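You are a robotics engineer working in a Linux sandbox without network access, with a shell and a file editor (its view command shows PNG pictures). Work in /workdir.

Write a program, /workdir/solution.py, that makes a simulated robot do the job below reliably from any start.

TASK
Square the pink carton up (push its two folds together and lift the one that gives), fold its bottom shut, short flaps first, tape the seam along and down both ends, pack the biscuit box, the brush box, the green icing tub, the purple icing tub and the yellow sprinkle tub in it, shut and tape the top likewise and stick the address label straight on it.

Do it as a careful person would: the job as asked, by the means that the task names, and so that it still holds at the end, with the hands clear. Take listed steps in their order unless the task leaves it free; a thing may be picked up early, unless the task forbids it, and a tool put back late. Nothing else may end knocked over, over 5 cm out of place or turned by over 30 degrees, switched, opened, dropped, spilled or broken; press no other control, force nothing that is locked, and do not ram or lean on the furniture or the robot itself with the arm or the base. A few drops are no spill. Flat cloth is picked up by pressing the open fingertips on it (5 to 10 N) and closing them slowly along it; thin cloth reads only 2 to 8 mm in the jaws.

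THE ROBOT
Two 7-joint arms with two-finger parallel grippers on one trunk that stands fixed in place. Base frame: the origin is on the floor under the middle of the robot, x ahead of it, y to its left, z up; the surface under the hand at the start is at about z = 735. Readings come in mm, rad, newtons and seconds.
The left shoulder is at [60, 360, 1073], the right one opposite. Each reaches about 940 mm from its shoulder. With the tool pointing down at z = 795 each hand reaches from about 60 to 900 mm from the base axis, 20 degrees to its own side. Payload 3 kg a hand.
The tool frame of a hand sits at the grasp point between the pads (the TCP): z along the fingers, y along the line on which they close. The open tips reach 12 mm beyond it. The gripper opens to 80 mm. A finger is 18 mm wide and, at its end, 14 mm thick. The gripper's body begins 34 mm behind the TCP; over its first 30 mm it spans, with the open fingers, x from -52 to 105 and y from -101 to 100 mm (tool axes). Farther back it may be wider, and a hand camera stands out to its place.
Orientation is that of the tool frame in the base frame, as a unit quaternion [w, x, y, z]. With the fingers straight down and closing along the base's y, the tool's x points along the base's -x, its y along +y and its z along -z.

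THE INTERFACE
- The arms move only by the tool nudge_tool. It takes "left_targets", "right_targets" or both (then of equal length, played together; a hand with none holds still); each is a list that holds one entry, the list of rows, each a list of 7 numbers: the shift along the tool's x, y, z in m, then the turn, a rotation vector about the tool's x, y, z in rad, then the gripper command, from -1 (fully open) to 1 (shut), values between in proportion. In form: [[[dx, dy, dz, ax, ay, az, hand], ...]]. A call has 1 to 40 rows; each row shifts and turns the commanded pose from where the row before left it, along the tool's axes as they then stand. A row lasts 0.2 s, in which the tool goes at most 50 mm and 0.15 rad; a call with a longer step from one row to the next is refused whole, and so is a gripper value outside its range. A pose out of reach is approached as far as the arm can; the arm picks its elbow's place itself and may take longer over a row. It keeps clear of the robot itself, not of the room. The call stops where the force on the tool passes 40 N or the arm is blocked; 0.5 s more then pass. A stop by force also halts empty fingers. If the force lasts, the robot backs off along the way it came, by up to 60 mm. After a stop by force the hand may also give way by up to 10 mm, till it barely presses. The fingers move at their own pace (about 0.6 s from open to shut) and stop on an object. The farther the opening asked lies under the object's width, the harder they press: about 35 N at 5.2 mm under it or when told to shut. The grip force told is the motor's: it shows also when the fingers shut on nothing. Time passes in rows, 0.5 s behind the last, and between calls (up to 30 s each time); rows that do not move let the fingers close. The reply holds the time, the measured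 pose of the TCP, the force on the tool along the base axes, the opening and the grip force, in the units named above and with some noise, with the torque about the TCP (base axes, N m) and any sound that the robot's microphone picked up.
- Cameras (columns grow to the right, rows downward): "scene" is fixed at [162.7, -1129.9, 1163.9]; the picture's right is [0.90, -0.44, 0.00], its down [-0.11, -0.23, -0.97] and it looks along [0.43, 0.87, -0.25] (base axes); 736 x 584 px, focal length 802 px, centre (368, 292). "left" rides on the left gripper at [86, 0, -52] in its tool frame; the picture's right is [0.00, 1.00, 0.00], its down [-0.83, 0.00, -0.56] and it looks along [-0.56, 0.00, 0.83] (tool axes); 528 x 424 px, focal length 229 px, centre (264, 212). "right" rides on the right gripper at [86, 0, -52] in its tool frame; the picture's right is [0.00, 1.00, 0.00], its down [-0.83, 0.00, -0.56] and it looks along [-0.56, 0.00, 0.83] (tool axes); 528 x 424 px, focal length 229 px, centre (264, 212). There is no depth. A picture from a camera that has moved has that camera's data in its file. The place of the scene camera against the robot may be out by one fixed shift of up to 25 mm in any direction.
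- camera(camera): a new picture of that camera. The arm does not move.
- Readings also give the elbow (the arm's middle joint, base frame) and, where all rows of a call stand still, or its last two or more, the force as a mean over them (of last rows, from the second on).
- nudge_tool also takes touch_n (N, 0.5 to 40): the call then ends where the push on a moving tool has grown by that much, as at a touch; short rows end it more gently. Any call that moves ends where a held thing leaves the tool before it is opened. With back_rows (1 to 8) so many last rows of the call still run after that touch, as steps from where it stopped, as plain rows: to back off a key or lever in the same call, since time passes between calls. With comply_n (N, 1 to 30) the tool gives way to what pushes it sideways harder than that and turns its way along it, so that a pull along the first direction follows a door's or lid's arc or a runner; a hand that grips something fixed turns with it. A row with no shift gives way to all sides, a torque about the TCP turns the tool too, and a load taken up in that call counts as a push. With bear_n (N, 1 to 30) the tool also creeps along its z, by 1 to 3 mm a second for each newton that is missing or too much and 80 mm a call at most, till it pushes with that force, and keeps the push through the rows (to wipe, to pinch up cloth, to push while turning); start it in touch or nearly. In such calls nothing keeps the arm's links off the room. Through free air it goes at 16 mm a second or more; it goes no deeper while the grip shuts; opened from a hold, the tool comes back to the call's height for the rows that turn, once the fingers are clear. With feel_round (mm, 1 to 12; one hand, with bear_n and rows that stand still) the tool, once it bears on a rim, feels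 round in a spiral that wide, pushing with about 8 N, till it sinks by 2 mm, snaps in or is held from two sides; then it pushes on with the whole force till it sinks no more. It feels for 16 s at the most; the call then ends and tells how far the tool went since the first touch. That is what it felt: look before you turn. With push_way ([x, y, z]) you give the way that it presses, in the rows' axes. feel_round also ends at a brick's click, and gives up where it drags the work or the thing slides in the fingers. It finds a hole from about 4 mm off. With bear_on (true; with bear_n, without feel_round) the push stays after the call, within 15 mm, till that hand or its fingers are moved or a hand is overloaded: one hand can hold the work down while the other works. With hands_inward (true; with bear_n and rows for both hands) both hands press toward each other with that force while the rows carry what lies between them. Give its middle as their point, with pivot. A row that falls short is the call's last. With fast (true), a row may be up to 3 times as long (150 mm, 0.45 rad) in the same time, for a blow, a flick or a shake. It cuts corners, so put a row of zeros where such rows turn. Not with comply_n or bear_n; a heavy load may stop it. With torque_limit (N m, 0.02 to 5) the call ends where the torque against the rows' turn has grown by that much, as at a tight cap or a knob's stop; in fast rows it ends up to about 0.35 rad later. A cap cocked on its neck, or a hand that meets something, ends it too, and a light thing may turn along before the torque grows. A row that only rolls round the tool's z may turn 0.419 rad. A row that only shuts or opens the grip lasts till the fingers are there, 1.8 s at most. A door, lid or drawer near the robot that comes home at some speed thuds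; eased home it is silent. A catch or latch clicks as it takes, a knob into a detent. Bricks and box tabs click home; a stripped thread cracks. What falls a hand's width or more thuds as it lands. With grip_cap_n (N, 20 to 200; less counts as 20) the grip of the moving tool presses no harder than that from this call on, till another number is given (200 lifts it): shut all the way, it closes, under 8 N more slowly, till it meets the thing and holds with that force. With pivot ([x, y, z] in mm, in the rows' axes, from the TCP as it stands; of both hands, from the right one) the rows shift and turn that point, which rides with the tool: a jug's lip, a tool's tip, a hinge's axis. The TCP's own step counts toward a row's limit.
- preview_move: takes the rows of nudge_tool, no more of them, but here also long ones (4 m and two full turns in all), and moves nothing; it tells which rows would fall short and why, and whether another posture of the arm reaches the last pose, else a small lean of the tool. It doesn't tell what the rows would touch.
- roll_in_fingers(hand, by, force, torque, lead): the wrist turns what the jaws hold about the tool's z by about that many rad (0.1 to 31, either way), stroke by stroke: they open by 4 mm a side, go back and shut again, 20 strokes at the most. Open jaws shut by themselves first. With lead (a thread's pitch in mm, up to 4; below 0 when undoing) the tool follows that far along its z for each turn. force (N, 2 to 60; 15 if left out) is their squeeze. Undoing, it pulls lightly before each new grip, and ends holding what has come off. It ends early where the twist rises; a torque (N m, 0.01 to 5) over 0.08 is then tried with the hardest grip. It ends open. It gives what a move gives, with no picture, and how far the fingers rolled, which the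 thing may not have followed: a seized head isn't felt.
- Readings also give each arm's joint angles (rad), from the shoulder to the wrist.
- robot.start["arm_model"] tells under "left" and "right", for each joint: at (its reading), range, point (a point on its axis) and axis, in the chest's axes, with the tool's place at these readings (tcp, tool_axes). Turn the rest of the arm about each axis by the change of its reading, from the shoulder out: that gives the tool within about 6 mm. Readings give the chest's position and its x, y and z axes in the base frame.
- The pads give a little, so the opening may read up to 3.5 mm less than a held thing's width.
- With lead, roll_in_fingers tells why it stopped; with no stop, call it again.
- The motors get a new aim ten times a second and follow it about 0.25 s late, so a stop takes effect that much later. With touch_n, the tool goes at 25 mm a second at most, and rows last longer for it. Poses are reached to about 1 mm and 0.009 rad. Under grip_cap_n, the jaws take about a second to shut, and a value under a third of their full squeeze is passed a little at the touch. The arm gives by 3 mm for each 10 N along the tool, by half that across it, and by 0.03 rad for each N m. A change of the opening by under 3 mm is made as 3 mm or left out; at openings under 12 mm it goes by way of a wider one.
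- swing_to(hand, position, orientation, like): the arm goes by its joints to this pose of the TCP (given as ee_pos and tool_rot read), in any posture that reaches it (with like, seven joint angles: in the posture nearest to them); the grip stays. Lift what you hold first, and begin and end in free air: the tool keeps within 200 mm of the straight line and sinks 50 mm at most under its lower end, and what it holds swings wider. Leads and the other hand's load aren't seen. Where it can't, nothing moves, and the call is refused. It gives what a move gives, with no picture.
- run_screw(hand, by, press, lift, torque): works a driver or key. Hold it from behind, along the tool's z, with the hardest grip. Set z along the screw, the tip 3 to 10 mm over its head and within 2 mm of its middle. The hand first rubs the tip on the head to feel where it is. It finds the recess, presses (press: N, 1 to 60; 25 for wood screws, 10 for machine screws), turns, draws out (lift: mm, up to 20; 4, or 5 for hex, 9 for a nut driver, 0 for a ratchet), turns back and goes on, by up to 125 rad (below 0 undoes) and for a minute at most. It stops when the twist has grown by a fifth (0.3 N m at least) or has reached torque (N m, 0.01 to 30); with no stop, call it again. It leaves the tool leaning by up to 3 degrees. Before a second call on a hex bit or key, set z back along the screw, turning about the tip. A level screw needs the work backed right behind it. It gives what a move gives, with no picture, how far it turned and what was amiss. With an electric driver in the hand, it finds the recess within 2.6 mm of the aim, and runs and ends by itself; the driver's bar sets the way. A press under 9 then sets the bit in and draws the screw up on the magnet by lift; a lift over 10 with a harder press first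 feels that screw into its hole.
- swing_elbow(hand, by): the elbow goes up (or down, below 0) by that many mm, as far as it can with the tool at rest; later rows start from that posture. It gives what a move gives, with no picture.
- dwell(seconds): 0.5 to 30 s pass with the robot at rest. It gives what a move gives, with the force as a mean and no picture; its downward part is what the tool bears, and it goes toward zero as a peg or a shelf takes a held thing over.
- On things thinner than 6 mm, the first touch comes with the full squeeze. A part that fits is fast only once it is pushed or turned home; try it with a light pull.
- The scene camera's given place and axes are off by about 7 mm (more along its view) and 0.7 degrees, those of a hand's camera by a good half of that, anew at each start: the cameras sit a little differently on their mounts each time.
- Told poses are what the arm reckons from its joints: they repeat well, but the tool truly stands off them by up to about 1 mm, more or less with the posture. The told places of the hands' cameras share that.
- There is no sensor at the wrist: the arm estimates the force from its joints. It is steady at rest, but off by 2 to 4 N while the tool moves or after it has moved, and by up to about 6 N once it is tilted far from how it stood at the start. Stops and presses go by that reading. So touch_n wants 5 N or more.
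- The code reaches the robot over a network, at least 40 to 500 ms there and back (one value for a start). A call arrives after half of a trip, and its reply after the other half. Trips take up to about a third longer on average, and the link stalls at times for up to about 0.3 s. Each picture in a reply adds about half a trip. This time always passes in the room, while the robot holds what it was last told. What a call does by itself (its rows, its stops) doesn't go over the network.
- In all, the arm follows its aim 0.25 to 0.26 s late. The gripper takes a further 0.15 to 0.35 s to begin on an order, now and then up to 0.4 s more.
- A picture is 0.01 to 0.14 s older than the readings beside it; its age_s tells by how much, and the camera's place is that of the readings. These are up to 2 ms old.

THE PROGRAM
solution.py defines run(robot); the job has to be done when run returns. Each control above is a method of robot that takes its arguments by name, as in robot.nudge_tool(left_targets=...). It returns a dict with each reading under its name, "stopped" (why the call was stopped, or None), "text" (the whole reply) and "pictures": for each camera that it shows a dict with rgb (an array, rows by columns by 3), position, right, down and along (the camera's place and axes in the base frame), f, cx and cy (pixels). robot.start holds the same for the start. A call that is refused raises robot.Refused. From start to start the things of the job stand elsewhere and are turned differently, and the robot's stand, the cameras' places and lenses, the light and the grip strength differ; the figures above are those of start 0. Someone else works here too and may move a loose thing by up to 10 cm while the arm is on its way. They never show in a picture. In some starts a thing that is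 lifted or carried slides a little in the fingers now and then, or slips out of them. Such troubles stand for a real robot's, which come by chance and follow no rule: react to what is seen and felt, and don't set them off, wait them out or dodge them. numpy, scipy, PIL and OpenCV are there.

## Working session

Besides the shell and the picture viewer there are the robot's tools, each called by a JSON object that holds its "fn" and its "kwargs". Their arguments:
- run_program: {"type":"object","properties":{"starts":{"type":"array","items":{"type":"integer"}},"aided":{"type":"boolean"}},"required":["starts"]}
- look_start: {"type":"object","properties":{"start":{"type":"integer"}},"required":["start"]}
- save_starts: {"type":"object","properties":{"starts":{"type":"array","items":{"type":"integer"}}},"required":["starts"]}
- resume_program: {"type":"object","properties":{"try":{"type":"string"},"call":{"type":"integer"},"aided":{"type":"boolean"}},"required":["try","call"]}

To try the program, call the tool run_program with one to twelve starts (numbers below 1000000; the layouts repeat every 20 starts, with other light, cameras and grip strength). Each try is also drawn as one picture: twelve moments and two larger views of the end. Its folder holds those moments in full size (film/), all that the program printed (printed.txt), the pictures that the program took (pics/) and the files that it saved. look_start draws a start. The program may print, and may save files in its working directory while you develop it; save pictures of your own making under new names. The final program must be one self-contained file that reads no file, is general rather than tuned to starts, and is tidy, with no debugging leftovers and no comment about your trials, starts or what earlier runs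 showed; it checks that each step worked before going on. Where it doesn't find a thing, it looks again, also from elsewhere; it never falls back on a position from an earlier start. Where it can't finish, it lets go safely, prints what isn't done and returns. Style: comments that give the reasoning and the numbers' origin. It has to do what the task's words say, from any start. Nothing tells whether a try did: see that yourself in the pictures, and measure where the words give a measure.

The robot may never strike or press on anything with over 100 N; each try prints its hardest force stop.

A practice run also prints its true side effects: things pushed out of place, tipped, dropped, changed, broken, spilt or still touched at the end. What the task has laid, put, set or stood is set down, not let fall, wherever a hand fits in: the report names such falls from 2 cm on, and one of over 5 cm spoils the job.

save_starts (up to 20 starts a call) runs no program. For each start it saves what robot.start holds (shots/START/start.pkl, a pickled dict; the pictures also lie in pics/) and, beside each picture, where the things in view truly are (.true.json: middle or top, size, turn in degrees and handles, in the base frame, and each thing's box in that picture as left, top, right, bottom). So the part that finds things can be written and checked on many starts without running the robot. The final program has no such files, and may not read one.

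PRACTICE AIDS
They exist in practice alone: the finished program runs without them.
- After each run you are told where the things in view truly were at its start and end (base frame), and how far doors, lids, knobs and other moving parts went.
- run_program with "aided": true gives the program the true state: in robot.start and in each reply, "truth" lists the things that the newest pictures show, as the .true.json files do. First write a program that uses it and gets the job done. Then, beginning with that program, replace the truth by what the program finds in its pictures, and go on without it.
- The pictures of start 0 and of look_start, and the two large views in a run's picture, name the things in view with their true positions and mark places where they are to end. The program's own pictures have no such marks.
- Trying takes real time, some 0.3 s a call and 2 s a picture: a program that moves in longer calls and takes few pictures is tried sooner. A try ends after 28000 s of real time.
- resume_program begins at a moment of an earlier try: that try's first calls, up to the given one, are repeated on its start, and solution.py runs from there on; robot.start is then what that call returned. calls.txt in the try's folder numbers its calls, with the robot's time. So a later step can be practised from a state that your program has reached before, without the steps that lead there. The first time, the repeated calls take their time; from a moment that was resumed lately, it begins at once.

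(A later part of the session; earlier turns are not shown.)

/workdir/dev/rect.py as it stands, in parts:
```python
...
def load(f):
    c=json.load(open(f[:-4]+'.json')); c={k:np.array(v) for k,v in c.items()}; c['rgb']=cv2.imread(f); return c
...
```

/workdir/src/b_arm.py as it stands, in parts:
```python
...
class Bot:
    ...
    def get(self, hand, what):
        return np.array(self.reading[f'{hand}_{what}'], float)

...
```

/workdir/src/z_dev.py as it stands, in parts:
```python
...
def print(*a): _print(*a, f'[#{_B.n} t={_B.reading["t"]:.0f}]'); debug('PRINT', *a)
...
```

```bash
cd /workdir; cat src/j_label.py src/k_main.py src/z_dev.py
```

```text
# ---------------------------------------------------------------- the address label

LABEL_BITE = 17                  # how much of the label's free end the fingers take


def pinching(tip, way, pitch):
    """The left hand's pose that holds the label at this point, running along `way` and down by `pitch`.

    The fingers cross the label at 35 degrees. Straight along it, the wrist would be stretched and could not turn.
    """
    R = frame(way * cosd(pitch) - Z * sind(pitch), np.cross(Z, way)) @ rot(Y, 35)
    return tip - R[:, 2] * TIP, R


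def peel_way(place):
    """Gets under the end that overhangs the feeder, lifts that stiff end as the jaws shut, and draws the label off."""
    way = rot(Z, place[2]) @ X
    tip = vec(*place[:2], FEEDER_TOP) - way * (LABEL_LENGTH / 2 - LABEL_BITE)
    return [pinching(tip + Z * up - way * back, way, pitch) for back, up, pitch in
            ((50, 130, 35), (50, 35, 35), (0, 7, 35), (0, 17, 35), (20, 55, 35), (0, 200, 85))]


def label_spot(box, along):
    # As on the leaflet: in the middle of one long flap's length, 33 mm beside the seam.
    return box.top + 33 * box.f + along * box.s


def lay_way(box):
    """The hanging end lands first; the hand then draws back and down, so that the label trails and cannot curl under.

    Held flatter than this, the wrist would be stretched and the elbow would swing out to the wall.
    """
    return [pinching(label_spot(box, along) + up * Z, -box.s, pitch) for along, up, pitch in
            ((50, 190, 85), (-21, 122, 65), (-21, 90, 65), (-2, 79, 65), (17, 59, 65), (28, 39, 65), (35, 23, 65))]


def press_way(box, along, lean):
    pose = tip_pose(label_spot(box, along), leaning(-box.s, lean), 1 if lean else 0)
    return [shifted(pose, up * Z) for up in (10, -8)]


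def press(b, way):
    """Comes down to a touch and 3 mm on, which is some 10 N."""
    b.move('right', way[0], step=20)
    b.move('right', way[1], touch_n=6)
    b.shift('right', -3 * Z, still=3)


def peel(b):
    b.park('right')
    b.ready({'left': peel_way(b.places['label']) + lay_way(b.box)}, 50)
    close_in(b, 'left', 'label', lambda place: peel_way(place)[:3])
    way = peel_way(b.places['label'])
    b.move('left', way[1])
    b.move('left', way[2], step=6, still=1)
    b.jaws('left', 14)
    b.move('left', way[3], step=4, still=4, jaws=0)
    b.held['left'] = Hold('label', b.places['label'], way[3])
    b.move('left', way[4], step=6)
    b.move('left', way[5], lay_way(b.box)[0], step=25)


def lay_label(b):
    """The right hand pins the label's far end before the left one lets go; it would else follow the fingers."""
    way = lay_way(b.box)
    if b.score({'left': way}, stay=('left',), alone=True) < 0.25:
        with suppress(Trouble):
            b.ready({'left': way})                         # the long way here has let the posture drift
    watch = shifted(press_way(b.box, -45, 35)[0], 130 * Z - 70 * b.box.s)
    b.ready({'left': way + way[-1:], 'right': [watch] * len(way) + press_way(b.box, -30, 55)[1:]}, 36, stay=('left',))
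    box = see_carton(b, 'scene', 'right')
    way = lay_way(box)
    b.move('left', *way[:2], step=15)
    b.move('left', *way[2:], step=5)
    first, second = (press_way(box, along, 55) for along in (-46, -30))
    press(b, first)
    b.move('right', first[0])
    press(b, second)
    b.let_go('left', 8)
    b.packed.append('label')
    b.move('left', pinching(label_spot(box, 60) + 43 * Z, -box.s, 65), step=3)
    b.move('left', shifted(way[0], 50 * box.s))
    b.move('right', second[0])


def rub_label(b):
    b.park('left')
    for along in (-8, 18, 44, -40):
        way = press_way(b.box, along, 0)
        press(b, way)
        b.move('right', way[0])
    b.shift('right', 150 * Z)


def label_on_top(b):
    """The label's (x, y, yaw) on the carton, or None."""
    b.home()
    views, guess = look(b), vec(*label_spot(b.box, 0)[:2], b.box.yaw)
    guesses = [guess + np.r_[along * b.box.s[:2], 0] for along in (0, -25, 25)]
    return best_fit(views[1:], label_shape(b.box.top[2]), guesses, vec(30, 30, 20), 0.5)


def stick_label(b):
    if b.held or label_on_top(b) is None:
        if not b.held:
            peel(b)
        lay_label(b)
    else:
        b.ready({'right': [shifted(press_way(b.box, 0, 0)[0], 150 * Z), *press_way(b.box, 0, 0)]}, 36)
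    rub_label(b)
    place = label_on_top(b)
    if place is None:
        raise Trouble('the label is not seen on the carton')
    if abs(place[2] - b.box.yaw) > 10:
        print(f'The label is {abs(place[2] - b.box.yaw):.0f} degrees off straight.')


# ---------------------------------------------------------------- the job

STEPS = (('finding the things', survey), ('squaring the carton up', square_up), ('standing it bottom up', upend),
         ('folding the bottom shut', shut), ('taping the bottom', seal), ('turning the carton over', turn_over),
         ('opening its top out', open_out), *((f'packing the {name}', partial(pack, name=name)) for name in GOODS),
         ('folding the top shut', shut_top), ('taping the top', seal), ('sticking the label on', stick_label))
TRIES = 4                        # each step looks at how things stand and does only what is still missing


def withdraw(b):
    """Lifts the hands straight up out of whatever they are in, the higher one first."""
    b.aim = {hand: b.pose(hand) for hand in HANDS}
    clear = max([TABLE + 200] + [block[5] + 70 for block in b.blocks.get('carton', [])])
    for hand in sorted(HANDS, key=lambda hand: -b.aim[hand][0][2]):
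        rise = clear + 130 * (hand in b.held) - b.aim[hand][0][2]
        if rise > 0:
            with suppress(Trouble):                        # as high as it goes; the swing from there checks its way
                b.shift(hand, rise * Z, step=15)
    b.part_arms()


def give_up(b):
    """Sets down what is still held, where it was taken, and rests the hands."""
    for hand, (name, _, grip) in list(b.held.items()):
        if name == 'tape gun':
            put_gun_back(b)
        else:
            b.ready({hand: [shifted(grip, 200 * Z), grip]})
            b.move(hand, shifted(grip, 30 * Z), step=20)
            b.move(hand, grip, step=5, touch_n=7)
            b.let_go(hand, min(b.get(hand, 'grip_width') + 16, 80))
            b.shift(hand, 200 * Z, step=20)
    b.home()


def carry_out(b, words, step):
    for tried in range(TRIES):
        try:
            if tried and step is not survey and not b.held:
                survey(b)
            step(b)
            return True
        except Trouble as trouble:
            print(f'While {words}: {trouble}.')
            withdraw(b)
    return False


def run(robot):
    b = Bot(robot)
    for k, (words, step) in enumerate(STEPS):
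        if not carry_out(b, words, step):
            print('Not done: ' + ', '.join(words for words, _ in STEPS[k:]) + '.')
            try:
                give_up(b)
            except Trouble as trouble:
                print(f'While clearing the hands: {trouble}.')
            return
    print('The carton is packed, taped and labelled.')


# ---- development only
import json, time, traceback
np.set_printoptions(precision=1, suppress=True, linewidth=200)
_LOG = open('log.txt', 'w'); _LOOKS = open('looks.jsonl', 'w')
def debug(*a):
    _LOG.write(' '.join(str(x) for x in a) + '\n'); _LOG.flush()
_print = print
def print(*a): _print(*a, f'[#{_B.n} t={_B.reading["t"]:.0f}]'); debug('PRINT', *a)
def _wrap(owner, name):
    def deco(new):
        old = owner[name] if isinstance(owner, dict) else getattr(owner, name)
        f = lambda *a, **k: new(old, *a, **k)
        owner.__setitem__(name, f) if isinstance(owner, dict) else setattr(owner, name, f)
    return deco
G = globals()
@_wrap(Bot, '__init__')
def _(old, self, robot):
    global _B
    old(self, robot); self.truth = {}; self.n = 0; self.step = ''; _B = self
@_wrap(Bot, 'call')
def _(old, b, control, **kw):
    try: rep = old(b, control, **kw)
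    except Trouble as e:
        debug('   >>', str(e)[:200]); raise
    b.n += 1
    for t in rep.get('truth') or []: b.truth[t['name']] = t
    if control != 'camera':
        hs = [h for h in HANDS if h + '_targets' in kw or kw.get('hand') == h]
        where = '<'.join(f.name for f in traceback.extract_stack()[::-1] if f.name not in ('_', '<lambda>', 'call', 'go', 'move', 'shift', 'run', 'carry_out', '<genexpr>', 'swing'))
        debug(f"#{b.n} {b.reading['t']:.0f}s", '<'.join(where.split('<')[:2]), *(f"{h[0].upper()}{b.get(h,'ee_pos').round().astype(int)} F{b.get(h,'contact_force').round().astype(int)} w{b.get(h,'grip_width')}" for h in hs))
    for l in rep['text'].split('\n'):
        if not any(l.startswith(k) for k in ('t:', 'left_', 'right_', 'chest', 'left joints', 'right joints', 'taken', 'hardest press', 'stops so far')): debug('   >>', l[:300])
    return rep
@_wrap(Bot, 'route')
def _(old, b, hand, *a):
    gap, route = old(b, hand, *a)
    if gap < 12: debug('   route', hand, len(route), round(gap))
    return gap, route
@_wrap(Bot, 'ready')
def _(old, b, ways, jaws=None, **k):
    s = b.score(ways, **k)
    if s < 0.12: debug('   ready score', round(s, 2))
    return old(b, ways, jaws, **k)
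@_wrap(G, 'look')
def _(old, b, *cams, **k):
    b.truth = {}; V = old(b, *cams, **k)
    _LOOKS.write(json.dumps({'n': b.n, 'kind': traceback.extract_stack()[-3].name, 'step': b.step, 'cams': cams or CAMERAS, 'truth': b.truth, 'mounts': b.mounts,
                             'reading': {k: v for k, v in b.reading.items() if k.startswith(('left_', 'right_')) or k == 't'}}, default=lambda a: np.asarray(a).tolist()) + '\n'); _LOOKS.flush()
    return V
_FITS = []
@_wrap(G, 'fit')
def _(old, *a, **k):
    r = old(*a, **k); _FITS.append(f'{r[1]:.2f}/{r[2]}'); return r
def _fits():
    s = ' '.join(_FITS); _FITS.clear(); return s
def true_carton(T, standing):
    th = ([T[n]['now'] for n in T if n.endswith(('left wall', 'right wall'))] + [180 - T[n]['now'] for n in T if n.endswith('back wall')] + [np.nan])[0]
    if 'pink carton' not in T: return None
    c = T['pink carton']; a = vec(cosd(c['yaw']), sind(c['yaw']), 0)
    if not standing: return vec(*(vec(*c['centre']) - 105 * a)[:2], c['yaw'], th)
    up = c['centre'][2] < 845; t0 = 90 if np.isnan(th) else th; n = np.cross(Z, a) * (-1 if up else 1)
    C = vec(*c['centre']) + n * (1.5 + 75 * sind(t0)) + a * 75 * cosd(t0); box = Box(C[0], C[1], c['yaw'], up, 0, [np.nan] * 4)
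    for name, t in T.items():
        if name.endswith('top flap' if up else 'bottom flap'):
            d = vec(*t['pivot']) - box.rim
            box.flaps[('left' if d @ box.s > 0 else 'right') if abs(d @ box.s) > 50 else ('far' if d @ box.f > 0 else 'near')] = t['now']
    box.skew = (90 - th) * np.sign((a @ box.s) * (n @ box.f)); return box.numbers()
@_wrap(G, 'find_carton')
def _(old, b, views):
    ok = old(b, views); t = true_carton(b.truth, bool(b.box)); x = (b.box or b.tube).numbers() if ok else None
    e = None if t is None or x is None else x - t
    debug(f'   #{b.n} carton', x if x is None else x.round(), _fits(), *([] if e is None else ['err', e[:4], 'true', t[4:].round(), 'BAD' * bool(np.abs(e[:2]).max() > 3 and b.lessons)])); return ok
@_wrap(G, 'find')
def _(old, b, name, views):
    ok = old(b, name, views); t = b.truth.get({'tape gun': 'red tape gun', 'label': 'address label'}.get(name, name)); e = []
    if ok and t:
        e = b.places[name] - vec(*t.get('handles', [t['centre']])[0][:2], t['yaw'] + 90 * (name == 'label')); e[2] = wrap(e[2], 180) * (not name.endswith('tub')); e = ['err', e, 'BAD' * bool(np.abs(e).max() > (3 if len(views) < 3 else 5))]
    debug(f'   #{b.n} find', name, b.places[name].round() if ok else None, _fits(), *e); return ok
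@_wrap(G, 'see_held')
def _(old, b, hand, *c):
    s = old(b, hand, *c); name, place, grip = b.held[hand]; t = b.truth.get({'tape gun': 'red tape gun'}.get(name, name)); p, R = b.pose(hand); e = []
    if t: e = ['true', grip[1].T @ (vec(*place[:2], TABLE + (GOODS[name][2] / 2 if name in GOODS else 29)) - grip[0]) - R.T @ (vec(*t.get('handles', [t['centre']])[0]) - p)]
    debug(f'   #{b.n} held', name, s, _fits(), *e); return s
@_wrap(G, 'lies_inside')
def _(old, b, name, views):
    ok = old(b, name, views); t = b.truth.get(name); box = b.box
    debug(f'   #{b.n} inside', name, ok, *([vec((vec(*t['centre']) - box.rim) @ box.s, (vec(*t['centre']) - box.rim) @ box.f, t['centre'][2]).round(), 'tilt', t['tilt']] if t else [])); return ok
for _n in ('taped', 'label_on_top', 'work_place'):
    @_wrap(G, _n)
    def _(old, b, *a, _n=_n):
        r = old(b, *a); debug(f'   #{b.n}', _n, r.numbers()[:2] if isinstance(r, Box) else r, _fits())
        if _n == 'label_on_top' and r is not None: d = vec(*r[:2], 0) - b.box.foot(-TABLE); print('label at', vec(d @ b.box.s, d @ b.box.f, r[2] - b.box.yaw))
        return r
@_wrap(G, 'learn_mounts')
def _(old, b, views):
    try: old(b, views)
    finally: debug('   mounts', b.mounts, _fits())
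@_wrap(G, 'carry_out')
def _(old, b, words, step):
    b.step = words; debug('=====', words, b.n, b.reading['t'], 'cpu', round(time.process_time()))
    try: return old(b, words, step)
    except Exception:
        debug(traceback.format_exc()); raise
```

View /workdir/start0/pics/000_scene.png

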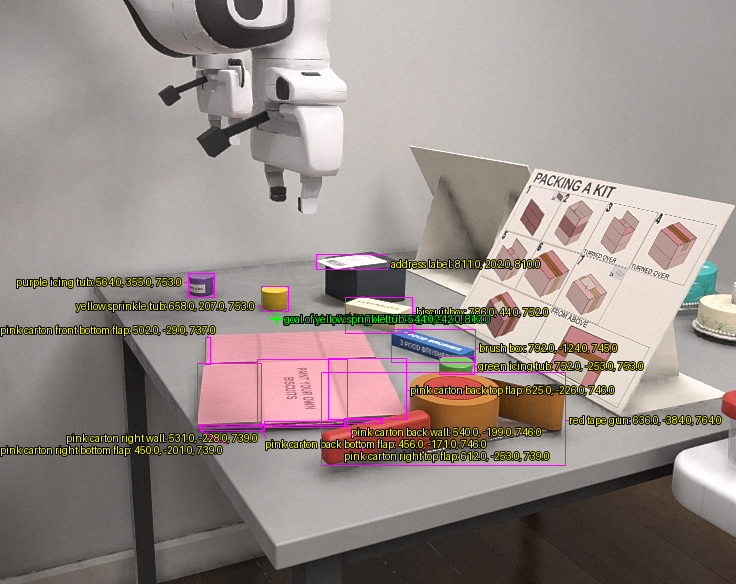

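```bash
cd /workdir; ls runs | tail -40 | tr '\n' ' '; cat dev/tr.sh dev/world.py; python3 - <<'E'
import json
for i in range(20):
    t=json.load(open(f'shots/{i}/pics/000_scene.true.json'))
    t=t if isinstance(t,list) else t.get('things',t)
    d={x['name']:x for x in t}
    def f(n):
        x=d.get(n); 
        if not x: return '-'
        c=x.get('handles',[x['centre']])[0]
        return f"({c[0]:.0f},{c[1]:.0f},{x['yaw']:.0f})"
    print(i,'carton',f('pink carton'),'gun',f('red tape gun'),'label',f('address label'),*[n[:3]+f(n) for n in ('green icing tub','purple icing tub','yellow sprinkle tub','biscuit box','brush box')])
print([ (x['name'],x.get('centre'),x.get('size')) for x in t])
E
```

```text
070_start14 070_start4 071_start14 071_start18 072_start14 072_start2 073_start1 073_start3 074_start1 074_start11 074_start15 074_start18 074_start19 074_start2 074_start3 074_start5 074_start6 074_start9 075_start100 075_start104 075_start107 075_start108 075_start110 075_start111 075_start112 075_start113 075_start114 075_start115 075_start116 075_start117 076_start101 076_start102 076_start103 076_start105 076_start106 076_start108 076_start109 076_start110 076_start116 076_start117 #!/bin/bash
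# tr.sh run before after [width]
grep -v "heard: rip" /workdir/runs/$1/log.txt | grep -n -B${2:-6} -A${3:-0} "^PRINT While" | cut -d- -f2- | cut -c1-${4:-170}
import sys, glob, json, pickle, time
for f in sorted(glob.glob('/workdir/src/[a-y]_*.py')): exec(open(f).read())
np.set_printoptions(precision=1, suppress=True, linewidth=200)
class Rb:
    def __init__(s,i): s.start=pickle.load(open(f'/workdir/shots/{i%20}/start.pkl','rb'))
def things(i):
    seen={}
    for f in sorted(glob.glob(f'/workdir/shots/{i}/pics/000_*.true.json')):
        for t in json.load(open(f))['things']: seen[t['name']]=t
    for d in sorted(glob.glob(f'/workdir/runs/*_start{i}/looks.jsonl')):
        for l in list(open(d))[:3]:
            l=json.loads(l)
            if l['n']<16:
                for n,t in l['truth'].items(): seen.setdefault(n,t)
    return seen
def true_tube(T):
    if 'pink carton' in T:
        c = T['pink carton']; u = vec(cosd(c['yaw']), sind(c['yaw']), 0); o = vec(*c['centre'])
    else:
        w = T['pink carton back wall']; v = vec(*w['axis']) * np.sign(w['axis'][0]); u = np.cross(v, Z); o = vec(*w['centre']) - u * 150
    return Tube(*(o - 105 * u)[:2], heading(u), 2)
def world(i):
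    b=Bot(Rb(i)); T=things(i); b.missing=[]
    for name in (*GOODS,'tape gun','label'):
        t=T.get({'tape gun': 'red tape gun', 'label': 'address label'}.get(name, name))
        if not t: b.missing.append(name); continue
        note(b,name,vec(*t.get('handles',[t['centre']])[0][:2], t['yaw']+90*(name=='label')))
    b.tube=true_tube(T); b.edge=(b.tube.fold+180*b.tube.u)[0]-150; b.T=T
    return b
0 carton (586,-56,-108) gun (544,-407,3) label (811,202,-84) gre(752,-253,-94) pur(564,355,-59) yel(658,207,125) bis(786,44,-62) bru(792,-124,-71)
1 carton (438,55,-83) gun (432,-304,13) label (575,345,-108) gre(692,-3,65) pur(405,297,-7) yel(390,446,109) bis(682,77,6) bru(627,212,7)
2 carton (515,115,-90) gun (465,-319,10) label (630,345,-90) gre(723,-145,170) pur(518,286,-159) yel(407,414,-58) bis(782,221,-108) bru(704,-9,-72)
3 carton - gun (519,-402,4) label (728,268,-99) gre(659,-251,-113) pur(682,390,-175) yel(530,249,26) bis(783,119,71) bru(743,-155,-101)
4 carton (505,48,-88) gun (452,-381,9) label (744,262,-62) gre(747,-213,-69) pur(537,416,-84) yel(409,281,-60) bis(765,119,-30) bru(735,-85,-105)
5 carton (582,13,-93) gun (502,-341,4) label (642,274,-82) gre(745,-205,-90) pur(542,406,-15) yel(443,236,-104) bis(791,118,52) bru(781,-79,-85)
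6 carton (400,35,-95) gun - label (560,237,-67) gre(527,-233,-3) pur(413,226,-148) yel(327,216,-175) bis(680,30,-112) bru(573,-107,69)
7 carton (511,-37,-99) gun (439,-401,3) label (636,270,-117) gre(684,-264,-84) pur(487,361,73) yel(449,212,30) bis(737,85,-171) bru(689,-72,-107)
8 carton (482,47,-64) gun (472,-429,9) label (726,233,-98) gre(657,-261,-125) pur(635,215,71) yel(439,226,100) bis(813,81,113) bru(711,24,-96)
9 carton (492,-9,-101) gun - label (590,284,-53) gre(659,-236,-72) pur(345,348,124) yel(465,302,-63) bis(481,167,172) bru(648,-118,-92)
10 carton (496,6,-77) gun - label (662,273,-82) gre(715,-246,-58) pur(460,202,-175) yel(556,318,103) bis(721,78,157) bru(739,-78,-86)
11 carton (644,20,-98) gun (547,-414,6) label (695,291,-97) gre(801,-210,-62) pur(530,242,12) yel(503,333,116) bis(847,70,-22) bru(799,-85,-105)
12 carton (548,70,-80) gun - label (770,215,-86) gre(635,-241,-98) pur(547,243,167) yel(845,29,88) bis(745,45,-90) bru(736,-158,-98)
13 carton (526,-19,-106) gun - label (711,234,-64) gre(666,-256,-68) pur(544,392,-146) yel(416,156,120) bis(769,68,90) bru(716,-93,-103)
14 carton (415,15,-90) gun (365,-419,10) label (530,245,-90) gre(623,-237,-70) pur(318,321,-89) yel(319,161,170) bis(661,51,150) bru(590,-120,-90)
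15 carton (465,27,-71) gun - label (619,203,-93) gre(700,18,-162) pur(416,316,66) yel(632,316,151) bis(791,139,-87) bru(687,-148,-91)
16 carton (503,76,-100) gun - label (665,294,-102) gre(655,-196,-29) pur(492,252,63) yel(506,416,-74) bis(702,145,80) bru(689,-49,-99)
17 carton (644,42,-99) gun (587,-388,8) label (748,240,-72) gre(792,-231,-81) pur(619,228,41) yel(535,241,32) bis(807,80,-101) bru(803,-70,-102)
18 carton (507,-26,-92) gun (469,-395,6) label (551,240,-113) gre(726,-247,-1) pur(403,214,-36) yel(437,345,-63) bis(736,146,76) bru(713,-104,-96)
19 carton (490,55,-81) gun - label (601,339,-76) gre(748,-41,87) pur(399,284,-175) yel(519,215,-54) bis(749,93,101) bru(660,215,176)
[('pink carton', [490.0, 55.0, 737.0], [210.0, 101.0, 4.0]), ('biscuit box', [749.0, 93.0, 752.0], [105.0, 52.0, 34.0]), ('pink carton inside', None, [198.0, 138.0]), ('brush box', [660.0, 215.0, 745.0], [140.0, 34.0, 20.0]), ('green icing tub', [748.0, -41.0, 753.0], [48.0, 48.0, 36.0]), ('purple icing tub', [399.0, 284.0, 753.0], [48.0, 48.0, 36.0]), ('yellow sprinkle tub', [519.0, 215.0, 753.0], [48.0, 48.0, 36.0]), ('address label', [601.0, 339.0, 810.0], [76.0, 114.0, 0.0]), ('label feeder', [626.0, 346.0, 772.0], [120.0, 118.0, 75.0]), ('pink carton left wall', [486.0, 85.0, 743.0], None), ('pink carton left top flap', [570.0, 98.0, 743.0], None), ('pink carton left bottom flap', [402.0, 71.0, 743.0], None), ('pink carton back bottom flap', [426.0, -107.0, 746.0], None), ('pink carton front top flap', [578.0, 69.0, 737.0], None), ('pink carton right bottom flap', [435.0, -136.0, 739.0], None), ('pink carton front bottom flap', [403.0, 41.0, 737.0], None)]
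```

```bash
cd /workdir/runs; for r in 075_* 076_*; do echo "== $r"; grep -n -B1 -A1 "held thing left" $r/log.txt | grep -v "^--" | cut -c1-170 | head -20; done 2>/dev/null | head -150
```

```text
== 075_start100
== 075_start104
== 075_start107
== 075_start108
272-#282 616s fetch<pack L[634 214 872] F[ 2  0 -2] w33.8
273:   >> stopped in row 5 (left hand): the held thing left the tool; the commanded pose is now the measured one
274:PRINT While packing the purple icing tub: stopped in row 5 (left hand): the held thing left the tool; the commanded pose is now the measured one.
275-#283 620s withdraw< L[ 635  215 1066] F[ 2  0 -2] w0.0
298-   >> heard: thud
299:   >> stopped (left hand): the held thing left the tool; the commanded pose is now the measured one
300:PRINT While packing the purple icing tub: stopped (left hand): the held thing left the tool; the commanded pose is now the measured one.
301-#301 659s withdraw< L[ 614  183 1066] F[ 2  2 -3] w0.0
== 075_start110
112-   >> heard: thud
113:   >> stopped (right hand): the held thing left the tool; the commanded pose is now the measured one
114:PRINT While taping the bottom: stopped (right hand): the held thing left the tool; the commanded pose is now the measured one.
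115-   ready score 0.1
== 075_start111
== 075_start112
== 075_start113
== 075_start114
== 075_start115
== 075_start116
261-#268 570s fetch<pack R[493 254 902] F[ 0 -2 -2] w36.9
262:   >> stopped in row 6 (right hand): the held thing left the tool; the commanded pose is now the measured one
263:PRINT While packing the purple icing tub: stopped in row 6 (right hand): the held thing left the tool; the commanded pose is now the measured one.
264-#269 573s withdraw< R[ 494  254 1066] F[ 1 -1 -1] w0.0
== 075_start117
287-   >> heard: thud
288:   >> stopped (left hand): the held thing left the tool; the commanded pose is now the measured one
289:PRINT While packing the purple icing tub: stopped (left hand): the held thing left the tool; the commanded pose is now the measured one.
290-#315 688s withdraw< L[ 622  136 1067] F[-1 -1  0] w0.0
403-   >> heard: thud
404:   >> stopped in row 9 (left hand): the held thing left the tool; the commanded pose is now the measured one
405:PRINT While packing the biscuit box: stopped in row 9 (left hand): the held thing left the tool; the commanded pose is now the measured one.
406-#429 907s withdraw< L[ 806   82 1038] F[-2 -1  0] w0.0
431-   >> heard: thud
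432:   >> stopped in row 7 (left hand): the held thing left the tool; the commanded pose is now the measured one
433:PRINT While packing the biscuit box: stopped in row 7 (left hand): the held thing left the tool; the commanded pose is now the measured one.
434-#450 950s withdraw< L[ 806   84 1029] F[-2  0 -1] w0.0
== 076_start101
== 076_start102
111-   >> heard: thud
112:   >> stopped in row 8 (right hand): the held thing left the tool; the commanded pose is now the measured one
113-#111 199s withdraw< R[ 518 -310 1066] F[ 0 -1 -4] w0.0
174-   >> heard: thud
175:   >> stopped in row 7 (left hand): the held thing left the tool; the commanded pose is now the measured one
176-#171 306s withdraw< L[ 446  233 1065] F[0 0 0] w0.0
== 076_start103
30-#28 48s <module> R[ 659 -250  817] F[ 0  0 -2] w31.0
31:   >> stopped in row 5 (right hand): the held thing left the tool; the commanded pose is now the measured one
32-#29 52s withdraw< R[ 660 -250 1065] F[ 0 -1 -3] w0.0
== 076_start105
47-   >> heard: thud
48:   >> stopped in row 5 (left hand): the held thing left the tool; the commanded pose is now the measured one
49-#46 70s withdraw< L[ 528  266 1065] F[-1  0  0] w0.0
== 076_start106
43-#42 65s <module> R[413 225 882] F[-1 -2  2] w20.1
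44:   >> stopped in row 5 (right hand): the held thing left the tool; the commanded pose is now the measured one
45-#43 69s withdraw< R[ 413  224 1065] F[-2 -1  0] w0.0
== 076_start108
101-   >> heard: thud
102:   >> stopped in row 8 (right hand): the held thing left the tool; the commanded pose is now the measured one
103-#103 203s withdraw< R[ 520 -423 1065] F[2 0 0] w0.0
== 076_start109
113-   >> heard: thud
114:   >> stopped in row 8 (right hand): the held thing left the tool; the commanded pose is now the measured one
115-#114 221s withdraw< R[ 451 -423 1064] F[-1  0  1] w0.0
== 076_start110
== 076_start116
== 076_start117
```

```bash
cd /workdir; cat dev/e34.py; ls runs/075_start110; cat runs/075_start110/printed.txt | head -30
```

```text
# grip test: is the shallow grip good enough when a thing slides a little, and how do dropped things land?
def tname(name): return {'tape gun': 'red tape gun'}.get(name, name)
def rel(b, hand, name):
    look(b, hand); t = b.truth.get(tname(name)); p, R = b.pose(hand)
    return (R.T @ (vec(*t.get('handles', [t['centre']])[0]) - p), t['tilt']) if t else (np.full(3, np.nan), 0)
def run(robot):
    b = Bot(robot)
    with suppress(Trouble): survey(b) if False else carry_out(b, 'survey', lambda b: survey(b)) if False else survey(b)
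    out = set()
    for rnd in range(2):
        for name in (*GOODS, 'tape gun'):
            if name in out or name not in b.places: continue
            deep = (rnd + len(name)) % 2; hand = 'right'; t0 = None
            try:
                if name == 'tape gun':
                    b.park('left'); take_gun(b); t0 = b.reading['t'] - 4; way = gun_way(b.places[name])
                    r0 = rel(b, hand, name); b.move(hand, shifted(way[0], vec(0, 200, 0)), step=20); b.dwell(5); b.move(hand, way[0], step=20)
                    r1 = rel(b, hand, name); put_gun_back(b)
                else:
                    length, width, height, _ = GOODS[name]; ch = []
                    for h in HANDS:
                        for room, turn in picks(b, name, None)[:12:2]:
                            if room > 8: ch.append((min(b.score({h: pick_way(name, b.places[name], turn)}, alone=True), 0.3) + room / 30, h, turn))
                    if not ch or max(ch)[0] < 0.2: continue
                    _, hand, turn = max(ch); b.park(other(hand)); b.ready({hand: pick_way(name, b.places[name], turn)}, width + 18)
                    way = close_in(b, hand, name, lambda place: pick_way(name, place, turn))
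                    if deep and name != 'brush box': way[2] = shifted(way[2], -(BERTHS[name].bite - 21) * Z)
                    b.move(hand, way[1]); b.move(hand, way[2], step=8)
                    b.take(hand, name, width, np.zeros((0, 4))); t0 = b.reading['t']; r0 = rel(b, hand, name)
                    b.move(hand, way[0], step=25); b.move(hand, (vec(500, 0, 1000), way[0][1]), step=30); b.move(hand, way[0], step=30); b.move(hand, way[1])
                    r1 = rel(b, hand, name); b.move(hand, way[2], step=8, touch_n=8); b.let_go(hand, width + 18); note(b, name, b.places[name]); b.move(hand, way[0])
                d = b.pose(hand)[1] @ (r1[0] - r0[0])
                if np.abs(d).max() > 1.2 or abs(r1[1] - r0[1]) > 2: print(name, 'deep' * deep, 'slid', d, r1[1])
                else: debug('OK', name, deep)
            except Trouble as e:
                z = b.pose(hand)[0]; dt = t0 and round(b.reading['t'] - t0, 1); withdraw(b)
                if hand in b.held:
                    if b.get(hand, 'grip_width') > 10: print(name, 'trouble', e); give_up(b); continue
                    b.let_go(hand, 80)
                b.gun_place = None; b.home(); look(b); t = b.truth.get(tname(name))
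                print(name, 'deep' * deep, str(e)[:45], 'after', dt, 'at', z.round(), '->', t and (t['centre'], t['yaw'], t['tilt']))
                if t and t['tilt'] < 20 and t['centre'][2] < 770 and abs(t['yaw']) < 60 + 999 * (name != 'tape gun'): note(b, name, vec(*t.get('handles', [t['centre']])[0][:2], t['yaw']))
                else: out.add(name)
calls.txt
film
film.png
log.txt
looks.jsonl
pics
printed.txt
solution.py
While taping the bottom: stopped (right hand): the held thing left the tool; the commanded pose is now the measured one. [#117 t=216]
While taping the bottom: the tape gun has slipped out of the hand. [#120 t=223]
While taping the bottom: the tape gun is not seen. [#145 t=258]
While taping the bottom: the tape gun is not seen. [#170 t=295]
Not done: taping the bottom, turning the carton over, opening its top out, packing the green icing tub, packing the purple icing tub, packing the yellow sprinkle tub, packing the biscuit box, packing the brush box, folding the top shut, taping the top, sticking the label on. [#171 t=298]
```

```bash
cd /workdir/runs; for r in 076_*; do echo "== $r"; cut -c1-220 $r/printed.txt; done; sed -n 100,118p 075_start110/log.txt | cut -c1-170; grep -n -B8 "held thing left" 076_start102/log.txt | head -12 | cut -c1-170; ls 076_start102/film
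```

```text
== 076_start101
yellow sprinkle tub trouble a pose was out of reach [#144 t=270]
== 076_start102
purple icing tub  the purple icing tub has been moved after None at [520. 287. 818.] -> ([509.0, 377.0, 753.0], -150.0, 0) [#43 t=74]
brush box deep slid [-0.9 -0.7 -1.2] 0 [#99 t=178]
tape gun  stopped in row 8 (right hand): the held thing after None at [ 519. -311.  952.] -> None [#117 t=205]
purple icing tub trouble a pose was out of reach [#150 t=268]
yellow sprinkle tub  stopped in row 7 (left hand): the held thing  after 5.2 at [ 447.  233. 1005.] -> ([436.0, 268.0, 753.0], -57.0, 0) [#177 t=312]
== 076_start103
green icing tub deep stopped in row 5 (right hand): the held thing after 10.3 at [ 659. -250.  817.] -> ([656.0, -262.0, 753.0], -176.0, 0) [#35 t=60]
biscuit box deep the biscuit box is not seen after None at [785. 118. 811.] -> ([782.0, 119.0, 752.0], 71.0, 0) [#87 t=152]
biscuit box  the biscuit box is not seen after None at [785. 116. 812.] -> ([782.0, 119.0, 752.0], 71.0, 0) [#199 t=347]
tape gun deep slid [-1.5 -1.4  0.1] 0 [#242 t=423]
== 076_start105
purple icing tub  stopped in row 5 (left hand): the held thing  after 4.3 at [ 528.  265. 1009.] -> ([530.0, 303.0, 753.0], -19.0, 0) [#52 t=76]
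biscuit box deep the biscuit box is not seen after None at [803. 110. 813.] -> ([850.0, 85.0, 752.0], 50.0, 0) [#85 t=124]
== 076_start106
green icing tub deep slid [ 1.7 -1.5  0.1] 0 [#32 t=53]
purple icing tub  stopped in row 5 (right hand): the held thing after 1.7 at [413. 225. 882.] -> ([407.0, 210.0, 753.0], -147.0, 0) [#49 t=76]
purple icing tub deep slid [ 0.6 -1.6 -0.2] 0 [#165 t=270]
tape gun deep slid [ 0.3 -2.1 -0.2] 0 [#244 t=401]
== 076_start108
purple icing tub  slid [-0.3  1.4  0.7] 0 [#51 t=103]
yellow sprinkle tub deep the yellow sprinkle tub has been moved after None at [440. 228. 817.] -> ([528.0, 255.0, 753.0], 105.0, 0) [#63 t=124]
tape gun  stopped in row 8 (right hand): the held thing after 21.7 at [ 520. -423.  884.] -> None [#109 t=210]
yellow sprinkle tub  slid [-1.5 -0.4 -1.4] 0 [#164 t=330]
== 076_start109
tape gun  stopped in row 8 (right hand): the held thing after None at [ 452. -422.  959.] -> ([452.0, -461.0, 776.0], 44.0, 97) [#120 t=229]
== 076_start110
brush box deep slid [ 0.3 -0.4 -4.2] 0 [#105 t=174]
== 076_start116
yellow sprinkle tub trouble a pose was out of reach [#63 t=116]
biscuit box deep the biscuit box is not seen after None at [703. 142. 814.] -> ([702.0, 145.0, 752.0], 80.0, 0) [#83 t=152]
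tape gun  slid [-0.7 -1.   1.4] 1 [#126 t=234]
yellow sprinkle tub trouble a pose was out of reach [#175 t=325]
biscuit box  slid [ 0.8  1.2 -1.4] 0 [#201 t=376]
== 076_start117
green icing tub deep slid [ 0.3 -1.8 -1.3] 14 [#36 t=72]
brush box trouble a pose was out of reach [#105 t=221]
purple icing tub deep the purple icing tub has been moved after None at [618. 226. 817.] -> ([672.0, 268.0, 753.0], 41.0, 0) [#168 t=355]
   >> swing_to refused: it found no way there; nothing moved
#111 206s ready<lay R[ 480 -300 1140] F[ 0  0 -4] w22.0
   >> swing_to refused: it found no way there; nothing moved
#112 207s ready<lay R[ 480 -300 1140] F[ 0  0 -5] w22.0
   >> swing_to refused: it found no way there; nothing moved
#113 208s ready<lay R[ 480 -300 1140] F[ 0  0 -5] w22.0
   >> swing_to refused: it found no way there; nothing moved
#114 208s ready<lay R[ 480 -300 1140] F[ 0  0 -5] w22.0
   >> swing_to refused: it found no way there; nothing moved
#115 209s ready<lay R[ 480 -300 1140] F[ 0  0 -4] w22.0
#116 214s ready<lay R[ 515 -242 1225] F[ 0  0 -3] w22.0
#117 216s ready<hold_flaps L[ 582  206 1148] F[ 2 -3  1] w79.6
   >> heard: thud
   >> stopped (right hand): the held thing left the tool; the commanded pose is now the measured one
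PRINT While taping the bottom: stopped (right hand): the held thing left the tool; the commanded pose is now the measured one.
   ready score 0.1
#118 218s ready<rest L[ 580  420 1200] F[0 1 1] w79.6
#119 221s ready<put_gun_back R[ 552 -390 1014] F[0 0 0] w0.0
#120 223s jaws<let_go R[ 552 -390 1014] F[0 0 0] w49.9
104-#104 186s close_in<take_gun R[ 519 -311  819] F[ 1 -1 -1] w51.9
105-   #105 find tape gun [ 465. -320.   10.] 0.65/100 0.65/100 0.30/50 0.66/101 err [ 0.2 -1.2  0. ] 
106-#106 188s take_gun< R[ 518 -311  794] F[-1 -1 -3] w51.9
107-#107 191s take_gun< R[ 518 -310  764] F[ 0 -3 -1] w51.9
108-#108 193s jaws<take R[ 518 -310  764] F[-1 -4 -2] w21.9
109-#109 195s take_gun< R[ 518 -310  783] F[ 0 -2 -6] w21.9
110-#110 197s take_gun< R[ 519 -311  952] F[ 0 -2 -1] w0.0
111-   >> heard: thud
112:   >> stopped in row 8 (right hand): the held thing left the tool; the commanded pose is now the measured one
--
167-#163 294s close_in< L[407 416 817] F[2 1 2] w66.0
168-   #164 find yellow sprinkle tub [408. 416.  -1.] 0.62/28 0.62/28 err [0.6 1.6 0. ] 
00_0s.png
01_24s.png
02_44s.png
03_67s.png
04_88s.png
05_116s.png
06_140s.png
07_176s.png
08_218s.png
09_275s.png
10_313s.png
11_381s.png
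```

```bash
cd /workdir; ls runs/076_start102/pics | awk -F_ '$1>108 && $1<125' | grep png | tr '\n' ' '; echo; ls runs/076_start108/pics | awk -F_ '$1>100 && $1<120' | grep png| tr '\n' ' '; echo;  ls runs/076_start109/pics | awk -F_ '$1>112 && $1<130' | grep png| tr '\n' ' '; echo; ls runs/075_start110/pics | awk -F_ '$1>115' | grep png| tr '\n' ' '; cat dev/mont.py
```

```text
113_right.png 119_right.png 
109_right.png 111_right.png 118_right.png 
113_right.png 118_right.png 124_right.png 
116_right.png 118_right.png 150_scene.png 151_left.png 152_right.png 155_left.png 156_right.png 160_left.png 161_right.png 164_left.png 165_right.png 168_left.png 169_right.png 173_right.png 177_scene.png 178_left.png 179_right.png 182_left.png 183_right.png 186_left.png 187_right.png 191_left.png 192_right.png 195_left.png 196_right.png 200_right.png import sys,cv2,numpy as np,glob,os
# usage: mont.py out cols scale files...
out,cols,sc=sys.argv[1],int(sys.argv[2]),float(sys.argv[3])
ims=[]
for f in sys.argv[4:]:
    crop=None
    if '@' in f:
        f,c=f.split('@'); crop=[int(x) for x in c.split(',')]
    im=cv2.imread(f)
    if crop: im=im[crop[1]:crop[3],crop[0]:crop[2]]
    im=cv2.resize(im,None,fx=sc,fy=sc,interpolation=cv2.INTER_CUBIC if sc>1 else cv2.INTER_AREA)
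    cv2.putText(im,os.path.basename(f)[:-4],(3,14),0,0.5,(0,0,255),1); ims.append(im)
H=max(i.shape[0] for i in ims);W=max(i.shape[1] for i in ims)
rows=(len(ims)+cols-1)//cols
c=np.zeros((rows*H,cols*W,3),np.uint8)
for k,i in enumerate(ims): c[k//cols*H:k//cols*H+i.shape[0],k%cols*W:k%cols*W+i.shape[1]]=i
cv2.imwrite(out,c)
```

```bash
cd /workdir; python3 dev/mont.py v/a.png 3 0.72 runs/076_start102/film/08_218s.png runs/076_start108/film/07*.png runs/076_start109/film/08*.png runs/075_start110/pics/150_scene.png runs/075_start110/pics/152_right.png runs/076_start109/pics/124_right.png; ls runs/076_start108/film runs/076_start109/film | tr '\n' ' '
```

```text
runs/076_start108/film: 00_0s.png 01_28s.png 02_45s.png 03_69s.png 04_93s.png 05_122s.png 06_140s.png 07_177s.png 08_210s.png 09_262s.png 10_310s.png 11_368s.png  runs/076_start109/film: 00_0s.png 01_27s.png 02_44s.png 03_68s.png 04_94s.png 05_115s.png 06_147s.png 07_175s.png 08_219s.png 09_272s.png 10_323s.png 11_399s.png 
```

View /workdir/v/a.png

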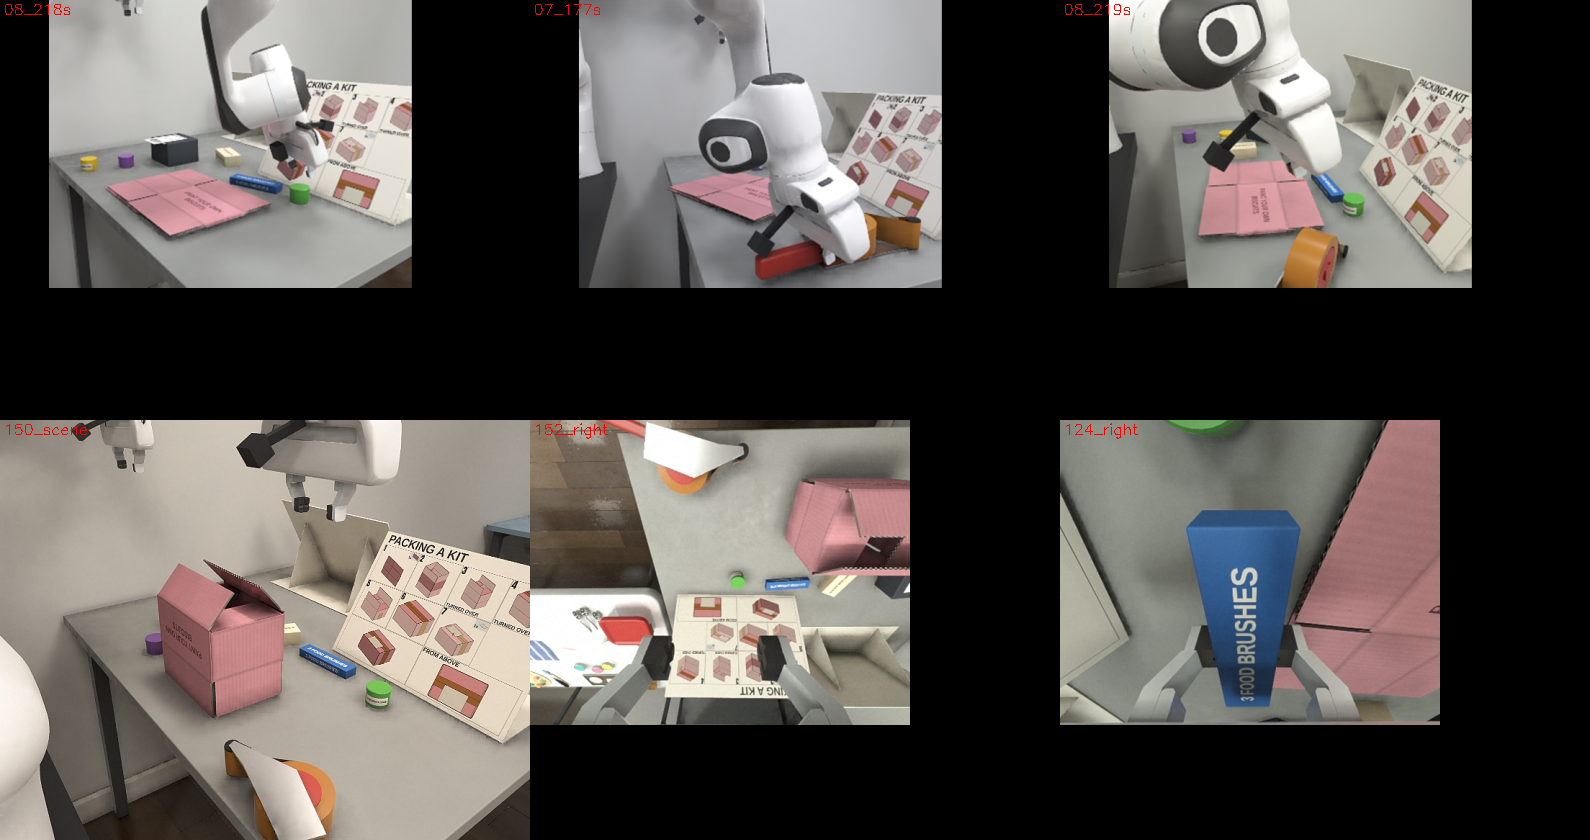

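```bash
cd /workdir; cat dev/tp.py; python3 dev/tp.py 074 075 | cut -c1-220
```

```text
import re, glob, sys
for d in sorted(sum((glob.glob(f'/workdir/runs/{a}*') for a in sys.argv[1:]), [])):
    L = open(d + '/log.txt').read().split('\n'); i = 0
    for i, l in enumerate(L):
        if 'jaws<hold_flaps' not in l: continue
        seg = []
        for m in L[i:]:
            seg.append(m)
            if 'put_gun_back' in m or 'PRINT' in m: break
        def rows(key):
            out = []
            for k, m in enumerate(seg):
                if key in m and ' R[' in m:
                    g = re.search(r'R\[(.*?)\] F\[(.*?)\] w(\S+)', m); snd = seg[k + 1] if 'heard' in seg[min(k + 1, len(seg) - 1)] else ''
                    out.append((*map(int, g[1].split()), *map(int, g[2].split()), float(g[3]), 'r' * ('rip' in snd) + 'S' * ('snap' in snd)))
            return out
        before = [m for m in L[:i] if ' carton [' in m][-1]; cs = [before] + [m for m in seg if ' carton [' in m]
        ys = [(float(re.search(r'carton \[(.*?)\]', m)[1].split()[1]), float(e[1].split()[1]) if (e := re.search(r'err \[(.*?)\]', m)) else 0) for m in cs]
        held = [m for m in seg if 'held tape' in m][0]
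        up, pr, al, pl = rows('up_right'), rows('press<along'), rows('along_seam<'), rows('press<down')
        print(d.split('/')[-1][4:].replace('start', ''), 'B' if up[0][2] > 1010 else 'T', 'slide', re.search(r'\[(.*?)\]', held)[1].split()[0], (re.search(r'true \[(.*?)\]', held) or [0, '?'])[1].split()[0],
              'y', [round(y - e - ys[0][0] + ys[0][1]) for y, e in ys[1:]], 'err', [e for _, e in ys[1:2]],
              'up', ''.join(r[-1] or '.' for r in up), max(r[6] for r in up), 'press', len(pr), ''.join(r[-1] or '.' for r in pr + al[1:]), 'Fz', [r[5] - al[0][5] for r in al[1:6]], 'left', len(pl))
1 B slide -3. -1.5 y [2, 2, 1] err [-0.8] up ........rr.. 22.1 press 7 ......rrrrrr. Fz [9, 10, 8, 13, 13] left 6
1 T slide -3.3 -3.4 y [22, 23, 22] err [-4.0] up ...r...r.r.. 22.1 press 8 ........rrrrr. Fz [7, 8, 6, 8, 7] left 7
11 B slide 0. -5.4 y [0, -1, -1] err [-3.3] up ...r.....r.. 22.3 press 8 ..........Srr. Fz [-1, 0, 0, 4, 6] left 10
15 B slide -2.9 -1.1 y [1, 1, 1] err [-1.7] up ........rr.. 22.6 press 6 .....rrrrrr. Fz [8, 9, 11, 12, 14] left 5
15 T slide -1.6 -1.1 y [9, 9, 9] err [-3.0] up ...r...r.r.. 23.2 press 7 ......rrrrrr. Fz [10, 11, 13, 13, 11] left 4
18 B slide 0. 0.4 y [0, 0, 0] err [0.0] up ........rr.. 22.2 press 6 .....rrrrrr. Fz [6, 7, 10, 11, 8] left 7
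18 T slide 0. 0.8 y [24, 23, 23] err [-6.1] up ..r....r.r.. 21.9 press 8 .......rrrrrr. Fz [8, 11, 8, 11, 12] left 7
19 B slide -4.7 -2.9 y [1, 1, 1] err [-0.0] up ........rr.. 22.6 press 6 .....rrrrrr. Fz [11, 10, 12, 11, 11] left 6
19 T slide -5.3 -3.7 y [23, 23, 24] err [3.0] up ..r....r.r.. 22.1 press 7 ......rrrrrr. Fz [9, 7, 7, 9, 7] left 5
2 B slide -1.8 -0.3 y [0, 0, 0] err [-1.2] up ........rr.. 22.8 press 6 .....rrrrrr. Fz [10, 11, 13, 13, 12] left 5
2 T slide -3.2 -1.3 y [1, 1, 1] err [-0.7] up ..r.....r.r. 24.5 press 6 .....rrrrrr. Fz [11, 9, 10, 10, 9] left 5
3 B slide -2.9 -1.5 y [0, 0, 1] err [-1.7] up ........rr.. 22.7 press 6 .....rrrrrr. Fz [9, 11, 11, 11, 11] left 5
3 T slide -1.8 -0.3 y [13, 14, 13] err [-1.3] up ...r...r..r. 23.0 press 7 ......rrrrrr. Fz [8, 9, 8, 8, 11] left 5
5 B slide -0.2 1.4 y [2, 2, 1] err [-3.1] up ..r......r.. 22.4 press 6 .....rrrrrr. Fz [8, 10, 11, 12, 13] left 6
5 T slide -0.8 0.3 y [23, 23, 23] err [-6.7] up ..r....r.r.. 22.0 press 8 .......rrrrrr. Fz [10, 10, 10, 12, 11] left 7
6 B slide 0. -0.2 y [4, 4, 4] err [-3.8] up ..r......r.r 22.4 press 7 ......rrrrrr. Fz [6, 7, 6, 12, 9] left 8
6 T slide 0. 1.9 y [6, 7, 7] err [-0.5] up ...r...r.r.. 23.1 press 7 ......rrrrrr. Fz [12, 10, 11, 12, 8] left 4
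9 B slide -1.9 -0. y [1, 1, 1] err [-1.1] up ........r.r. 22.1 press 7 ......rrrrrr. Fz [9, 7, 10, 11, 9] left 6
9 T slide 0.6 1.2 y [21, 21, 20] err [-3.9] up ..r....r.r.. 21.8 press 7 ......rrrrrr. Fz [6, 8, 9, 8, 11] left 8
100 B slide -2.9 -1.4 y [-1, -1, -1] err [-0.6] up ........r.r. 22.0 press 6 .....rrrrrr. Fz [9, 12, 12, 12, 13] left 4
100 T slide -2.4 -1. y [24, 24, 24] err [-2.3] up ..r....r.r.. 22.0 press 8 .......rrrrrr. Fz [9, 8, 9, 10, 9] left 7
104 B slide -5.8 -5.1 y [1, 2, 1] err [-5.0] up ........r.r. 22.2 press 6 .....rrrrrr. Fz [7, 10, 11, 13, 13] left 6
104 T slide 0. -2.9 y [22, 22, 22] err [-6.0] up ..r....r.rr. 21.9 press 8 ..........S... Fz [-1, -1, -1, -2, -1] left 10
104 T slide 0. -4.9 y [25, 25, 25] err [-6.8] up .r.....r.rr. 21.9 press 8 ..........S... Fz [0, 0, 0, 0, 0] left 0
107 B slide 0. 1.9 y [8, 90, 89] err [-0.6] up ............ 23.8 press 8 .............. Fz [2, 0, 0, 0, 0] left 0
108 B slide 0.2 1. y [0, 0, 0] err [-1.9] up ........rr.. 23.1 press 7 ......rrrrrr. Fz [10, 12, 12, 11, 10] left 6
111 B slide 0. -1.7 y [1, 1] err [-4.8] up ...r.....r.. 23.4 press 8 .......rrrrrr. Fz [11, 10, 11, 10, 10] left 0
111 B slide 0. -2.4 y [-1, 0] err [-3.4] up ...r.....r.. 23.1 press 8 .......rrrrrr. Fz [13, 11, 10, 12, 11] left 0
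111 B slide 0. 0.1 y [0, 0] err [-4.1] up .......r.r.. 23.1 press 6 .....rrrrrr. Fz [7, 9, 10, 9, 8] left 0
111 B slide 0. -1.8 y [-1, -1] err [-3.3] up ...r.....r.. 23.1 press 8 .......rrrrrr. Fz [7, 10, 9, 12, 12] left 0
112 B slide -1.3 0. y [0, 1, 1] err [-0.3] up .........rr. 22.0 press 7 ......rrrrrr. Fz [10, 9, 9, 14, 11] left 7
113 B slide -2.6 -0.5 y [13, 90, 91] err [-1.8] up ............ 22.9 press 8 .............. Fz [3, 2, 0, 1, 1] left 0
114 B slide 0.8 1.6 y [0, 0, -1] err [-0.3] up ...r.....r.. 23.3 press 6 .....rrrrrr. Fz [10, 10, 8, 8, 11] left 6
114 T slide -0.4 0.1 y [0, 0, 1] err [-4.8] up ...r....r.r. 24.4 press 6 .....rrrrrr. Fz [10, 9, 9, 9, 9] left 5
116 B slide 1.3 3.6 y [1, 1, 1] err [-1.2] up ........r.r. 22.2 press 5 ....rrrrrr. Fz [8, 9, 7, 11, 11] left 5
116 T slide 2.3 4.2 y [20, 20, 20] err [-2.0] up ...r...r.r.. 22.0 press 8 .......rrrrrr. Fz [10, 11, 9, 11, 11] left 7
117 B slide -2.8 -0.5 y [1, 2, 2] err [-5.9] up ..r.......r. 22.3 press 6 .....rrrrrr. Fz [11, 10, 10, 12, 13] left 4
```

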